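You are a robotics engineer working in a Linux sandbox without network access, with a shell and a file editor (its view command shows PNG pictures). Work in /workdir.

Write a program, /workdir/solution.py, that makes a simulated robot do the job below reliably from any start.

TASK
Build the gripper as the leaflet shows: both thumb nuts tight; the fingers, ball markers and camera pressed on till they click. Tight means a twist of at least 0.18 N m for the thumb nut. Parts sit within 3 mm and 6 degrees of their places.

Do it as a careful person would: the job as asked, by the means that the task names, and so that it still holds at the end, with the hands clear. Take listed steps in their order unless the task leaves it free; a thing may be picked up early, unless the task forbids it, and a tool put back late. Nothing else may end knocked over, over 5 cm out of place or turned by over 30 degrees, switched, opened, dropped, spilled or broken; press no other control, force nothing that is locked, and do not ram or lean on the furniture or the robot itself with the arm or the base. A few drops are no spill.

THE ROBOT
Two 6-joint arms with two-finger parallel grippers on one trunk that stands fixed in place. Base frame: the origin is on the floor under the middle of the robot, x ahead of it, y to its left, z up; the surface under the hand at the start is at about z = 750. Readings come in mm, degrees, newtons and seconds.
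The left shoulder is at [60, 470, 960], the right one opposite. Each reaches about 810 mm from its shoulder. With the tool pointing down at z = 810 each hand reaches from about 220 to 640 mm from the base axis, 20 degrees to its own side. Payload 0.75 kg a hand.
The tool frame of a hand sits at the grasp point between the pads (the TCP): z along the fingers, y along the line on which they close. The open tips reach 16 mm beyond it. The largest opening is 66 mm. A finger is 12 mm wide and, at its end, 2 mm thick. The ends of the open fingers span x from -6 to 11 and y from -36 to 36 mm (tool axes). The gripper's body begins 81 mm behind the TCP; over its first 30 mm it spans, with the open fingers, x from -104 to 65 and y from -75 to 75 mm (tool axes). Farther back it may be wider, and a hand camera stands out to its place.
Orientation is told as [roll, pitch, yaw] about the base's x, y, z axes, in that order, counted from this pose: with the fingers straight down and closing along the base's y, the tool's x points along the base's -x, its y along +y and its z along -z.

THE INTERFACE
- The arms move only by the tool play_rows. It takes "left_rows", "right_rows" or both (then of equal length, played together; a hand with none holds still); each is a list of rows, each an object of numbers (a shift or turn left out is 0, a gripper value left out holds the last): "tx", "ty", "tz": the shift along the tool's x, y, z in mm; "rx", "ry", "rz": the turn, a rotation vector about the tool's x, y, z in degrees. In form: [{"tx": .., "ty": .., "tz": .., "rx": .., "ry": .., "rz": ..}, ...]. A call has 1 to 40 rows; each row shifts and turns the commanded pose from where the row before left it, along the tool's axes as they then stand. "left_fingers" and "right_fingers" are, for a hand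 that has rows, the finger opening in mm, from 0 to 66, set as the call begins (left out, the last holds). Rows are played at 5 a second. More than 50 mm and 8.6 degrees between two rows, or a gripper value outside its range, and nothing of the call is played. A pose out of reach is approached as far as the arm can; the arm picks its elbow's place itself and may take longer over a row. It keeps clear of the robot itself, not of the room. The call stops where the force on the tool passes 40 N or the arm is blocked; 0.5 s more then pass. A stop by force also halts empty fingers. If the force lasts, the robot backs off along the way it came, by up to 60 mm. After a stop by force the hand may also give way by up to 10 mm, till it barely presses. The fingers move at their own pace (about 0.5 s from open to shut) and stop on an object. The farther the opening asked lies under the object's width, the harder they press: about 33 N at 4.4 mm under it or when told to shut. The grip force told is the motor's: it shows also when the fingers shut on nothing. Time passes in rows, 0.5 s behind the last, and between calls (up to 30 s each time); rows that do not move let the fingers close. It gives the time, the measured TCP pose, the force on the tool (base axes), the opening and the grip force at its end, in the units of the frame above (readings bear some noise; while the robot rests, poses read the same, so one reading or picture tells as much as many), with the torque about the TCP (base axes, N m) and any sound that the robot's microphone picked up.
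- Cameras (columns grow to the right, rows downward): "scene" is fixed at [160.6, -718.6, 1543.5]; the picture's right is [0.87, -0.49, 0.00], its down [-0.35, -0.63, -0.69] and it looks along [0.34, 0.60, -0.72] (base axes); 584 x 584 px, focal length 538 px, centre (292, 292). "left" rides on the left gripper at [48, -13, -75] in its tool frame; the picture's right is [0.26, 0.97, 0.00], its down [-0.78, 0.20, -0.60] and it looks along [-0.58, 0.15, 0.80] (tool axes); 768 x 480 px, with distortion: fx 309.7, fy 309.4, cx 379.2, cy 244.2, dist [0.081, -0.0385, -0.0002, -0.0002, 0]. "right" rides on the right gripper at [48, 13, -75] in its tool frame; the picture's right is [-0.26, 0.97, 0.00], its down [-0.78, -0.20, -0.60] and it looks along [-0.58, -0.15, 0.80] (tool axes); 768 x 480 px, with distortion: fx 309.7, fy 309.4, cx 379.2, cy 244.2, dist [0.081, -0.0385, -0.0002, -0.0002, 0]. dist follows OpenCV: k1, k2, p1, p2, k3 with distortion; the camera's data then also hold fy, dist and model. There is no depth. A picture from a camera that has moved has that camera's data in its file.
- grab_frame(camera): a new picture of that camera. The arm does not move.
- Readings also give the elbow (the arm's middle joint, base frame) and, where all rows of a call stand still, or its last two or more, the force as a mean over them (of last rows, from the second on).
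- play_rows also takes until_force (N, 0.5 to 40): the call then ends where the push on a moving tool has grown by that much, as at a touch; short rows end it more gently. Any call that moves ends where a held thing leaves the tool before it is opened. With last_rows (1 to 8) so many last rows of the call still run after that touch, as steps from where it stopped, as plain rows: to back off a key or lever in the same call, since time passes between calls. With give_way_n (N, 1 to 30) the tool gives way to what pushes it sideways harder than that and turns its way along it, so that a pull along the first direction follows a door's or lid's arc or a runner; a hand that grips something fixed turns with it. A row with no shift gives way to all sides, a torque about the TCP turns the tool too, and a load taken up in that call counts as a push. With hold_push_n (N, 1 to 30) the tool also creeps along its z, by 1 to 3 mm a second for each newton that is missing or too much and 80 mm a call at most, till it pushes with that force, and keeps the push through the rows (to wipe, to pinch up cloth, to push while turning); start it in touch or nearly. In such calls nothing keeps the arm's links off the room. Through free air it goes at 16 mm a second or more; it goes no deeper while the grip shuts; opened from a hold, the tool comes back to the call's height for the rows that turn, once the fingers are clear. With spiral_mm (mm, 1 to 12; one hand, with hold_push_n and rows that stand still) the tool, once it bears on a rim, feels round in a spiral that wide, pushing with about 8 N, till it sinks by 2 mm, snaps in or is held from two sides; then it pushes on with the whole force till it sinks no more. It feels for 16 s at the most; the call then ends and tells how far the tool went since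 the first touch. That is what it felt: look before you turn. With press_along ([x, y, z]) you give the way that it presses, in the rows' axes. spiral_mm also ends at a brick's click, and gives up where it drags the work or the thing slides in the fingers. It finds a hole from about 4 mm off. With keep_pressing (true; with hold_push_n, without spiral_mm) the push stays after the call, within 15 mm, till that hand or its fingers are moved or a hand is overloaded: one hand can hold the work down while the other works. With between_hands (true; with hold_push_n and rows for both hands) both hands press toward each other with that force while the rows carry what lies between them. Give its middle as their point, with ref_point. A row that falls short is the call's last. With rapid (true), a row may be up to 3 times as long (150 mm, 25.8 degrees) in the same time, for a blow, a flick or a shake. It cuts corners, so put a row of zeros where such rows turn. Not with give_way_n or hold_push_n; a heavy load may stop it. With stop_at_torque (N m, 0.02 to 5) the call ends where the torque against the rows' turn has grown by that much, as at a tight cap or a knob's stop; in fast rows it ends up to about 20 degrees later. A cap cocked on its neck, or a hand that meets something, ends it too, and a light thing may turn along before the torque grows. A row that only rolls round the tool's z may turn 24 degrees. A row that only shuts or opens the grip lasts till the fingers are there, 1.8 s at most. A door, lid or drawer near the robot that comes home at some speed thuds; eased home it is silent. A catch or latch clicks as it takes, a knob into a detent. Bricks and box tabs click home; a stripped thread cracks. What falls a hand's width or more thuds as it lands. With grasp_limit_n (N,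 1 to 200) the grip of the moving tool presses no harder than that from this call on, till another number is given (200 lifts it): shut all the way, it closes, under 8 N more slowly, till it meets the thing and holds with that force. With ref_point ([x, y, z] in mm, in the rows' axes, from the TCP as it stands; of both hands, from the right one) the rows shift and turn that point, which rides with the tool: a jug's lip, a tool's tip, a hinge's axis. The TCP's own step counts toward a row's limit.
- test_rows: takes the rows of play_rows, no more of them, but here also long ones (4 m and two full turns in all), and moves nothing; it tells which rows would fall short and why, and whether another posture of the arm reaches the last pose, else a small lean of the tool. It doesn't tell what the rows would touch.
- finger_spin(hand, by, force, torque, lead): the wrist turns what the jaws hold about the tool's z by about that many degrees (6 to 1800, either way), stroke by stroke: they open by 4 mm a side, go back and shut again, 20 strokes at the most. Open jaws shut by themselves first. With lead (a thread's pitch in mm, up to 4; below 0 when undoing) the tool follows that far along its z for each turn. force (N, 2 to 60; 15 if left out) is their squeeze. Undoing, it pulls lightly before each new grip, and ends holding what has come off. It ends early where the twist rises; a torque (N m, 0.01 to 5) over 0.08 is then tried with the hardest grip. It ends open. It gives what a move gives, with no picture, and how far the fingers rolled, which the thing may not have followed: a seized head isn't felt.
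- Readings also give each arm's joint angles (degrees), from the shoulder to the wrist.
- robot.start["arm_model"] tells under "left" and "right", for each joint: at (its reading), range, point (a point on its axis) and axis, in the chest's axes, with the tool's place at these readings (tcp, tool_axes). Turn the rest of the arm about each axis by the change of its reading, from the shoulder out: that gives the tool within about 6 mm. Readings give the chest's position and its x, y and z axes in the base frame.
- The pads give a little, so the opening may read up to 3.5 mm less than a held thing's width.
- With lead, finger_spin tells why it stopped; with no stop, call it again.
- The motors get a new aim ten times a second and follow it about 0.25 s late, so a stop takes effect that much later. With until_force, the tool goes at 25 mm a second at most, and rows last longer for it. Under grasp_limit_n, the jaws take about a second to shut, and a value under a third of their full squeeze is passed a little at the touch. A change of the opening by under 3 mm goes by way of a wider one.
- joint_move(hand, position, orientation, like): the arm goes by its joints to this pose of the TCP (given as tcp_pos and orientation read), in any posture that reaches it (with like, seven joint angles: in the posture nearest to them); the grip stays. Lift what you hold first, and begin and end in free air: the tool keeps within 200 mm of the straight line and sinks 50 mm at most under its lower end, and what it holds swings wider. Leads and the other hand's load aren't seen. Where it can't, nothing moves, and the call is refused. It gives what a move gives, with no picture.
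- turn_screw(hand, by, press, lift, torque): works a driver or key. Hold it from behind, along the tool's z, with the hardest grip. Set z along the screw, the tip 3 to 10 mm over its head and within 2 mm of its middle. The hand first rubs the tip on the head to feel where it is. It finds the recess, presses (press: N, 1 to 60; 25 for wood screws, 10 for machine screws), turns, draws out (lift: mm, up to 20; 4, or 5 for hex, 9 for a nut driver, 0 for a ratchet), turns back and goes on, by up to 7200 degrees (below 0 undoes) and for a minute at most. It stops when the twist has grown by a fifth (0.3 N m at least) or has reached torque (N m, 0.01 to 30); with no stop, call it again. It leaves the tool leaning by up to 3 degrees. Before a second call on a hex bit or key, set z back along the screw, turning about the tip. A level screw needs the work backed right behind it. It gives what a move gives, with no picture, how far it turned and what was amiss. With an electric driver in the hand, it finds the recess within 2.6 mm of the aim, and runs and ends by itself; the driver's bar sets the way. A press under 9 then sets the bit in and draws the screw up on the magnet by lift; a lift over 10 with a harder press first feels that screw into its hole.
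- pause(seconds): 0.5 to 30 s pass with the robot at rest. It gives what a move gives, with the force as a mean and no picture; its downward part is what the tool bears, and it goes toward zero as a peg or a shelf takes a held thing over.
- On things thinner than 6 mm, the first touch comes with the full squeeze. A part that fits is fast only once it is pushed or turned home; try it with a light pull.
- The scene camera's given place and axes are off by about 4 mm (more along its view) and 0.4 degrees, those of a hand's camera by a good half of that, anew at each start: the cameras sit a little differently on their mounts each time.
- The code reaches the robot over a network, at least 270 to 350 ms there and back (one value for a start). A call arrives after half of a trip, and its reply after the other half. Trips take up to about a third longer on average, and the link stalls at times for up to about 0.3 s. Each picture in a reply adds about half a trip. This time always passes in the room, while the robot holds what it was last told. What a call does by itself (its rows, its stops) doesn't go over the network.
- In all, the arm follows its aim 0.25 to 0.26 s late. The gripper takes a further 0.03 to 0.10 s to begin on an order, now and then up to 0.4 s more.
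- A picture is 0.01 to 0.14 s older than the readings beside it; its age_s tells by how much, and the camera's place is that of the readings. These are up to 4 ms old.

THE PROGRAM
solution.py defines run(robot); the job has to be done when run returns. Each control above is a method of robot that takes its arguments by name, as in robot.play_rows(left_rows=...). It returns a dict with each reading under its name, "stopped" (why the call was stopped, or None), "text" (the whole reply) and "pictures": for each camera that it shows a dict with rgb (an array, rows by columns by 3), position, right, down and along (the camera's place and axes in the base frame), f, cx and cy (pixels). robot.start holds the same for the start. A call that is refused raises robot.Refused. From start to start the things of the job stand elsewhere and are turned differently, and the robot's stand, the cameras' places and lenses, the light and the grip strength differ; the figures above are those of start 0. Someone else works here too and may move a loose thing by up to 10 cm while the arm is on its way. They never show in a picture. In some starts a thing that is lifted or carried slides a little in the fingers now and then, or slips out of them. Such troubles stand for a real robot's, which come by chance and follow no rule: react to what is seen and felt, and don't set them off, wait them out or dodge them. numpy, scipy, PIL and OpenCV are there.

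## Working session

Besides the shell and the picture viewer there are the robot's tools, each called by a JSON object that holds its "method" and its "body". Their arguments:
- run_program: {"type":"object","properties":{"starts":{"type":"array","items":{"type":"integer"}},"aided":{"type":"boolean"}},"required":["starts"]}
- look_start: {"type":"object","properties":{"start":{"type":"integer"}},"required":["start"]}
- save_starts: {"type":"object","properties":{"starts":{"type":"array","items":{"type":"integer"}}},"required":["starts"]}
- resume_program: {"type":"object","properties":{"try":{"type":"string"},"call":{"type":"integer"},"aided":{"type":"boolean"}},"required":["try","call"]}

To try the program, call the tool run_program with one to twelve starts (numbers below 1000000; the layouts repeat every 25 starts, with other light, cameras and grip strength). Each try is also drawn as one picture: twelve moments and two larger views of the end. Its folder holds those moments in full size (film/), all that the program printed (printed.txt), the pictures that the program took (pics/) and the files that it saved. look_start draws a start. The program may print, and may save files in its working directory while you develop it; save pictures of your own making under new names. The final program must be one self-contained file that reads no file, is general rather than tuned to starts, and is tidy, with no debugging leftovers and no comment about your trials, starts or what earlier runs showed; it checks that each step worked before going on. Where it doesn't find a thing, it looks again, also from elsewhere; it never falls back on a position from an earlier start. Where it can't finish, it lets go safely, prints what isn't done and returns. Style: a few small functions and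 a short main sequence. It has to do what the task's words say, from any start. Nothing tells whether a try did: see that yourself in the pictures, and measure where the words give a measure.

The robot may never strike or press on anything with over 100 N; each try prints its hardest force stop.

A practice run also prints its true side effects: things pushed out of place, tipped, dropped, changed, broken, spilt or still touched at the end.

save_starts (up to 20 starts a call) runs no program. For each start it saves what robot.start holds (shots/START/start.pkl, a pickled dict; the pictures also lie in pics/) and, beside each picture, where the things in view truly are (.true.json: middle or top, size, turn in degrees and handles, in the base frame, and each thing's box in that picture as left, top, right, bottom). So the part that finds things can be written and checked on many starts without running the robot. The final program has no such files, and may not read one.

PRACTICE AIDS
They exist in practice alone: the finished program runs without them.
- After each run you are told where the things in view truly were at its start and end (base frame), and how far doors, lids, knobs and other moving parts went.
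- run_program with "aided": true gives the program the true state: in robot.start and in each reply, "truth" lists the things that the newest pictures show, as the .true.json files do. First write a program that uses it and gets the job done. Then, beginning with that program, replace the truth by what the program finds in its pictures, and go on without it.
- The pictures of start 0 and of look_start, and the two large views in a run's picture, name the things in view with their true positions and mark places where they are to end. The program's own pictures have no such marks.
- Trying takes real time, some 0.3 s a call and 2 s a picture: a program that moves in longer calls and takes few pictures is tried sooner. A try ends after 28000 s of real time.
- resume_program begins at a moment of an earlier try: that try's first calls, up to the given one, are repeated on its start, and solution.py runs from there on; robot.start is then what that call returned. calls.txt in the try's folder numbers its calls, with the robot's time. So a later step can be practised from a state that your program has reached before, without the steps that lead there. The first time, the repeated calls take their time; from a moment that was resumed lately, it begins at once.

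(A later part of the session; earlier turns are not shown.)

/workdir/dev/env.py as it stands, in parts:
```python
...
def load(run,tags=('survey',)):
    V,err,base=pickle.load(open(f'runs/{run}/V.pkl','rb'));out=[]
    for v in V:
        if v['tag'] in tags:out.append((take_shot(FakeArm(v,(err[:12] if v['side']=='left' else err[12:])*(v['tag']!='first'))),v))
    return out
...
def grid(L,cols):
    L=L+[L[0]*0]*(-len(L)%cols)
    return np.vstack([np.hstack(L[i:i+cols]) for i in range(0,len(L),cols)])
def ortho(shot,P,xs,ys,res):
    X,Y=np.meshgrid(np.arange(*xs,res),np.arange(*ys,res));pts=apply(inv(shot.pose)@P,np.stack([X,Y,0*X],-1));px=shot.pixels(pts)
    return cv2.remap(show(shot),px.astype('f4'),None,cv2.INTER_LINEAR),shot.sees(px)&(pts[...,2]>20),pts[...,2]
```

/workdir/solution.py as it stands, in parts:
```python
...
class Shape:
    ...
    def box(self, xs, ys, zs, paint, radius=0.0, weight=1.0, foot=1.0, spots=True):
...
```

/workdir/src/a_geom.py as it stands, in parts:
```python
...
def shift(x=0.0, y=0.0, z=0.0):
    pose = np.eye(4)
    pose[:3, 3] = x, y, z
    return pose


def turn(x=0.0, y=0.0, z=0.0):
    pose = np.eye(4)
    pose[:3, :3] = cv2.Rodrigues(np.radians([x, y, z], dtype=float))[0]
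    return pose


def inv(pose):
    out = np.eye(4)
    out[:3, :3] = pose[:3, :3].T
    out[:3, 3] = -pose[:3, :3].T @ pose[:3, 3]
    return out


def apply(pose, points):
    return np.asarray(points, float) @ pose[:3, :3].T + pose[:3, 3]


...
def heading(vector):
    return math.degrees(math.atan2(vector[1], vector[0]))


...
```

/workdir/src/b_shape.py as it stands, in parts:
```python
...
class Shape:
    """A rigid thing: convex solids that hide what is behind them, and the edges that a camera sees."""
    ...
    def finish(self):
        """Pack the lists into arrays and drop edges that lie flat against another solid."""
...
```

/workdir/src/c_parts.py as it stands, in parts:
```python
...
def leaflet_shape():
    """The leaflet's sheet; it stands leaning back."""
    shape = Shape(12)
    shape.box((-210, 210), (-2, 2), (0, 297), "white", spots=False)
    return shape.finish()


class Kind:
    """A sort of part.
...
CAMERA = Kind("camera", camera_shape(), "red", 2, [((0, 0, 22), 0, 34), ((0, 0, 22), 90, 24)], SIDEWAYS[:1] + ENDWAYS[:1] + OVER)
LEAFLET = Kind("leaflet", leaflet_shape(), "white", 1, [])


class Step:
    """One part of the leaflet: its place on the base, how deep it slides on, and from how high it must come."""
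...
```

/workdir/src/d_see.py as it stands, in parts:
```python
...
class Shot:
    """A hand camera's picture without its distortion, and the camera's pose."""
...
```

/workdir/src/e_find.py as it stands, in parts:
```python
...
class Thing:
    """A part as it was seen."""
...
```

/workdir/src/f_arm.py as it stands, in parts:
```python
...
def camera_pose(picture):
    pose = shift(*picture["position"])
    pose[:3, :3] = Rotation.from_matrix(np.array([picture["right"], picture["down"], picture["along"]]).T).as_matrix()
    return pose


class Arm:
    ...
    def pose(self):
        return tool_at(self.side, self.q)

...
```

View /workdir/tmp/a.png

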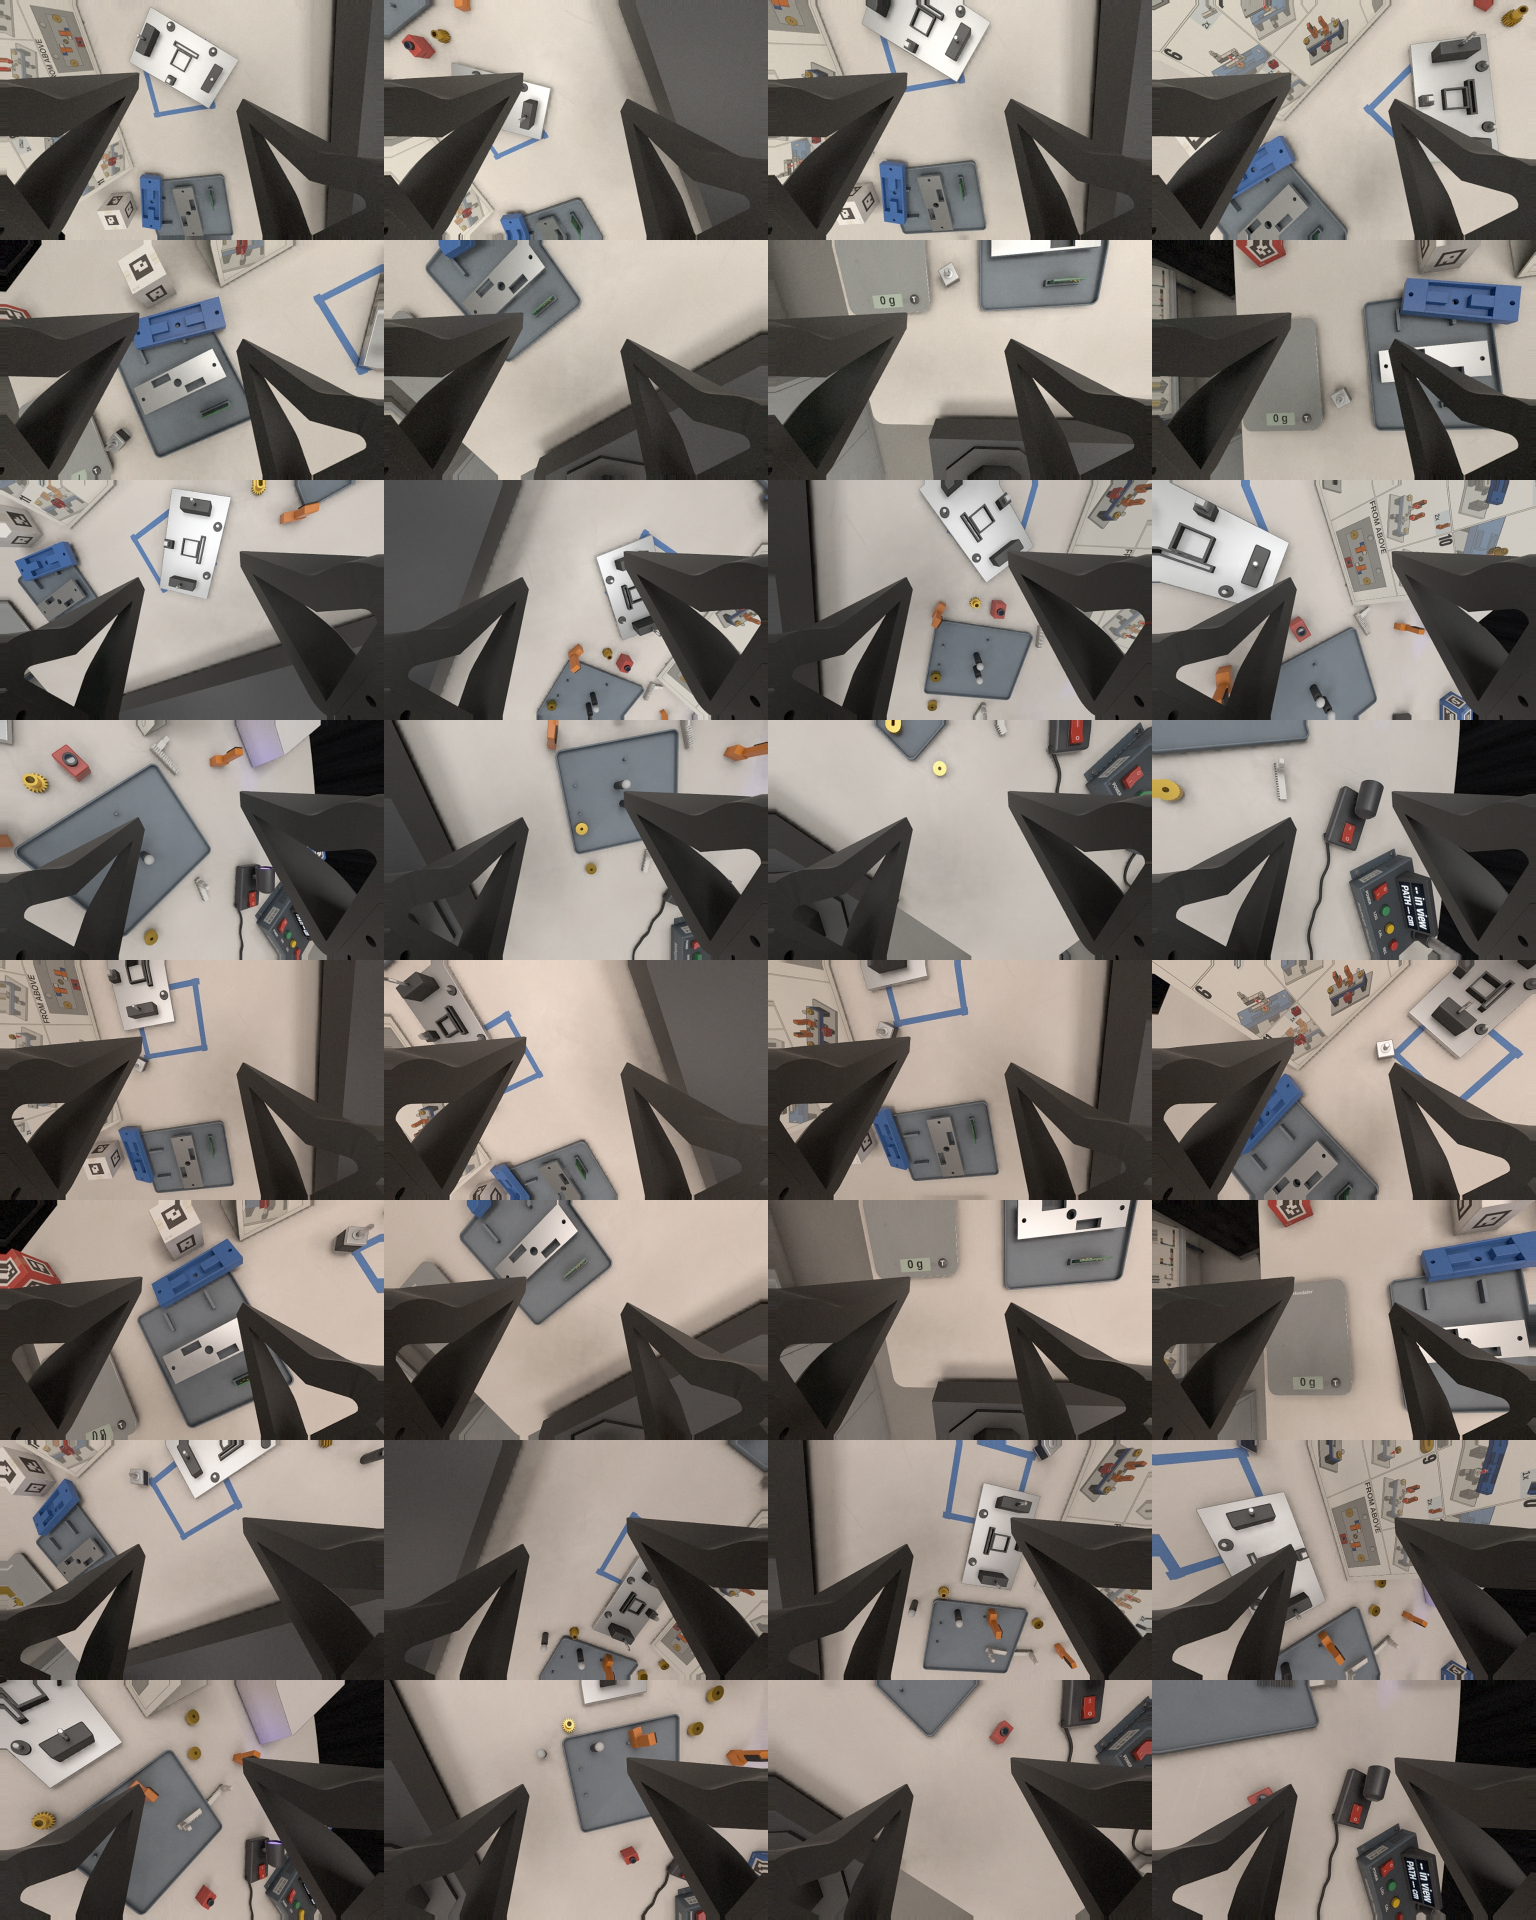

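```bash
cd /workdir; cat > dev/l3.py <<'E'
exec(open('/workdir/dev/env.py').read())
st=pickle.load(open('shots/0/start.pkl','rb'));p=st['pictures']['scene'];print({k:v for k,v in p.items() if k!='rgb'})
L=[]
for s in range(25):
    p=pickle.load(open(f'shots/{s}/start.pkl','rb'))['pictures']['scene'];sh=Shot(p,camera_pose(p))
    P=shift(680,0,750)@turn(z=-90)@turn(x=63)
    im=ortho(sh,P,(-400,400),(-120,420),2.6)[0][::-1];L.append(im)
cv2.imwrite('tmp/a.png',grid(L,5))
E
python dev/l3.py
```

```text
{'position': array([ 160.6, -718.6, 1543.5]), 'right': array([ 0.87, -0.49,  0.  ]), 'down': array([-0.35, -0.63, -0.69]), 'along': array([ 0.34,  0.6 , -0.72]), 'f': 538.1, 'cx': 292.0, 'cy': 292.0, 'age_s': 0.064}
```

View /workdir/tmp/a.png

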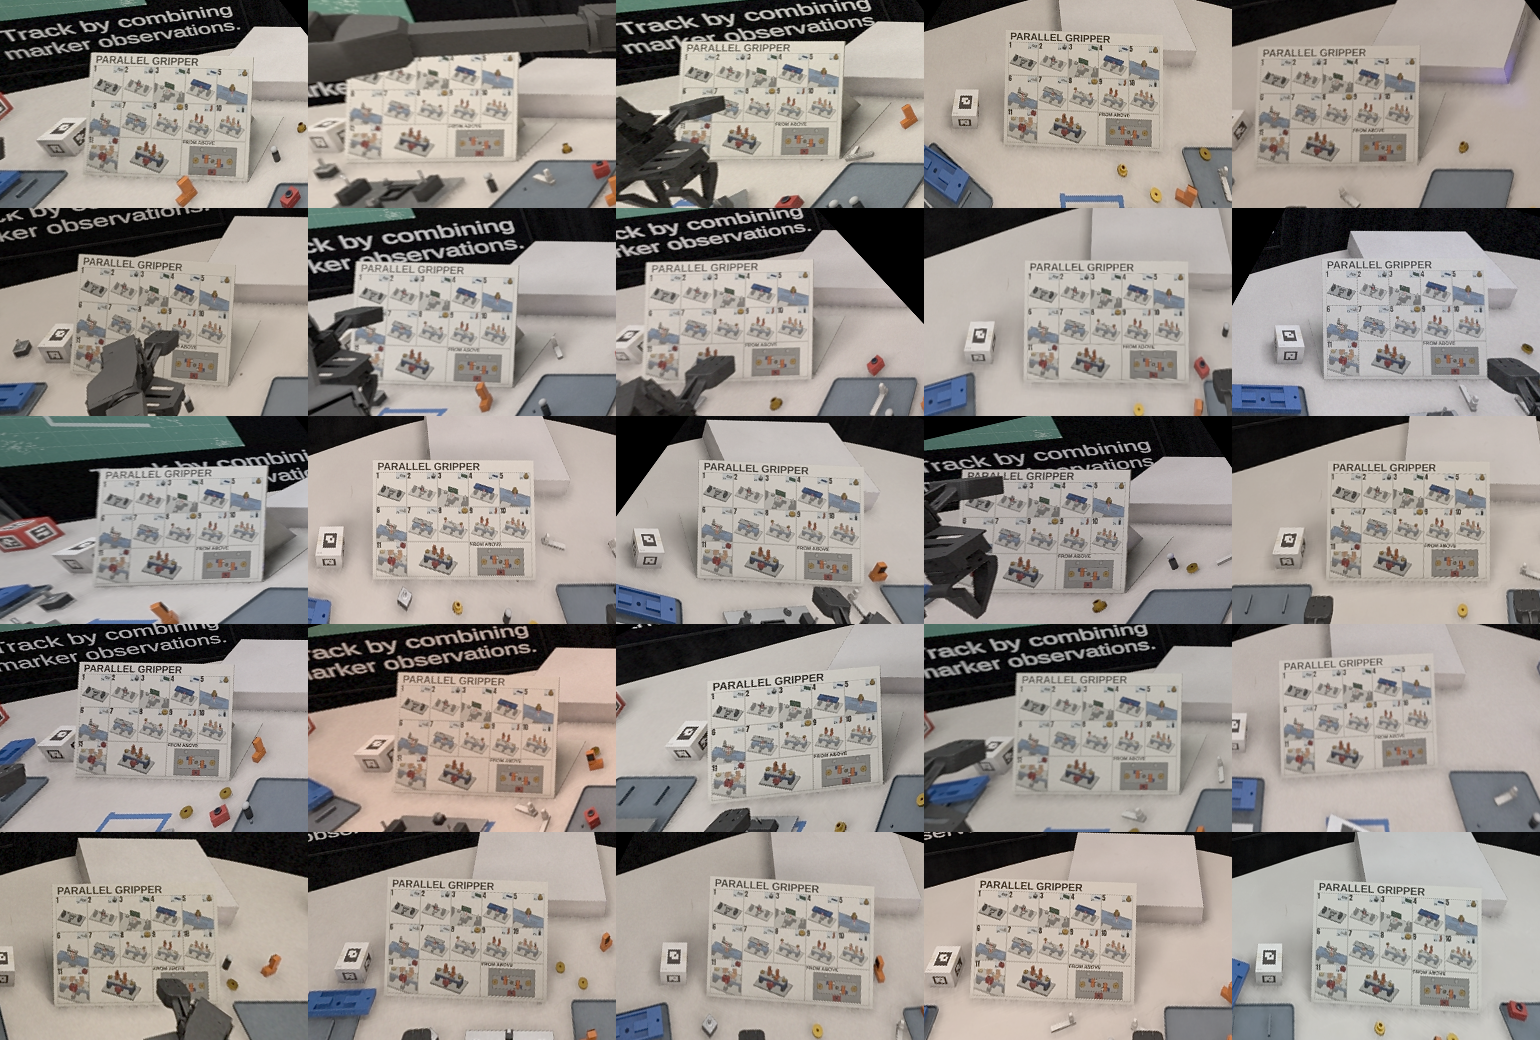

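```bash
cd /workdir; python - <<'E'
import re
s=open('src/c_parts.py').read()
s=s.replace('''    """The leaflet's sheet; it stands leaning back."""
    shape = Shape(12)
    shape.box((-210, 210), (-2, 2), (0, 297), "white", spots=False)
    return shape.finish()
''','''    """The leaflet's sheet and the prop behind it; z is toward the reader."""
    shape = Shape(100)
    for depth, low, high in ((20, 0, 297), (80, -20, 170), (160, -60, 80)):
        shape.box((-210, 210), (max(low, 0), high), (-depth, 0), "white", spots=False)
    return shape.finish()
''')
s=s.replace('''LEAFLET = Kind("leaflet", leaflet_shape(), "white", 1, [])
''','''LEAFLET = Kind("leaflet", leaflet_shape(), "white", 1, [])
LEAFLET_PRINT = [(-200, 73, 270, 290), (60, 182, 8, 72), (-85, 0, 18, 70), (-190, -135, 12, 60),
                 *[(u - 30, u + 30, v - 22, v + 22) for u in range(-160, 161, 80) for v in (128, 218)]]
''')
open('src/c_parts.py','w').write(s)
s=open('src/e_find.py').read()
s+='''

def find_leaflet(picture, table):
    """The leaflet, which leans back facing the robot, by the layout of its print."""
    shot, layout, found = Shot(picture, camera_pose(picture)), np.ones((60, 84), np.float32), []
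    for left, right, low, high in LEAFLET_PRINT:
        layout[low // 5:high // 5, left // 5 + 42:right // 5 + 42] = 0
    layout, grey = cv2.GaussianBlur(layout, (0, 0), 1), cv2.GaussianBlur((shot.rgb / shot.white).min(2).clip(0.45, 1), (0, 0), 1.2)
    across, up = np.meshgrid(np.arange(-548, 550, 5), np.arange(2, 300, 5))
    for x, yaw in itertools.product(range(540, 840, 8), range(-105, -74, 2)):
        plane = shift(x, 0, table) @ turn(z=yaw) @ turn(x=63)
        pixels = shot.pixels(apply(inv(shot.pose) @ plane, np.dstack([across, up, 0 * up])))
        scores = cv2.matchTemplate(cv2.remap(grey, pixels.astype(np.float32), None, cv2.INTER_LINEAR), layout, cv2.TM_CCOEFF_NORMED)
        found.append(Thing(LEAFLET, plane @ shift(5 * scores.argmax() - 340), float(scores.max())))
    return max(found, key=lambda thing: thing.score)
'''
open('src/e_find.py','w').write(s)
E
cat > dev/l3.py <<'E'
exec(open('/workdir/dev/env.py').read())
L=[]
for s in range(25):
    p=pickle.load(open(f'shots/{s}/start.pkl','rb'))['pictures']['scene'];sh=Shot(p,camera_pose(p));t0=time.time()
    t=find_leaflet(p,750);print(s,round(t.score,2),t.pose[:2,3].round(),round(heading(t.pose[:3,0])),end=' | ')
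    im=ortho(sh,t.pose,(-240,240),(-30,330),3)[0][::-1].copy();cv2.rectangle(im,(10,11),(150,110),(0,255,0));L.append(im)
print(time.time()-t0)
cv2.imwrite('tmp/a.png',grid(L,7))
E
python dev/l3.py
cat > dev/r1.py <<'E'
exec(open('/workdir/dev/env.py').read())
for f in ['tmp/V8.pkl','tmp/V7.pkl','runs/009_start0/V.pkl']:
    V=pickle.load(open(f,'rb'));print(f,type(V),len(V),V[0].keys() if isinstance(V[0],dict) else type(V[0]))
E
python dev/r1.py
```

```text
0 0.6 [641. -60.] -93 | 1 0.43 [683.  80.] -89 | 2 0.58 [693.  40.] -91 | 3 0.62 [715. -15.] -93 | 4 0.64 [674. 125.] -89 | 5 0.42 [660.   0.] -95 | 6 0.51 [639.  50.] -93 | 7 0.54 [651.  85.] -89 | 8 0.63 [659. -70.] -91 | 9 0.6 [661. -45.] -89 | 10 0.53 [658. -95.] -91 | 11 0.61 [684.  20.] -89 | 12 0.61 [675. -20.] -93 | 13 0.47 [645.  60.] -91 | 14 0.62 [675. -55.] -91 | 15 0.61 [701.  20.] -93 | 16 0.62 [658. -45.] -93 | 17 0.63 [667. -80.] -85 | 18 0.62 [659. -60.] -91 | 19 0.63 [713.  65.] -87 | 20 0.62 [659.  55.] -89 | 21 0.62 [676.  -5.] -93 | 22 0.62 [666. -45.] -93 | 23 0.63 [669.  65.] -91 | 24 0.62 [659. -15.] -93 | 0.7673013210296631
tmp/V8.pkl <class 'list'> 213 dict_keys(['name', 'truth', 'side', 'pic', 'T', 'cmd', 'start'])
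tmp/V7.pkl <class 'list'> 62 dict_keys(['name', 'truth', 'side', 'pic', 'read', 'cmd', 'start'])
runs/009_start0/V.pkl <class 'list'> 110 dict_keys(['name', 'side', 'T', 'cmd', 'pic', 'truth', 'read'])
```

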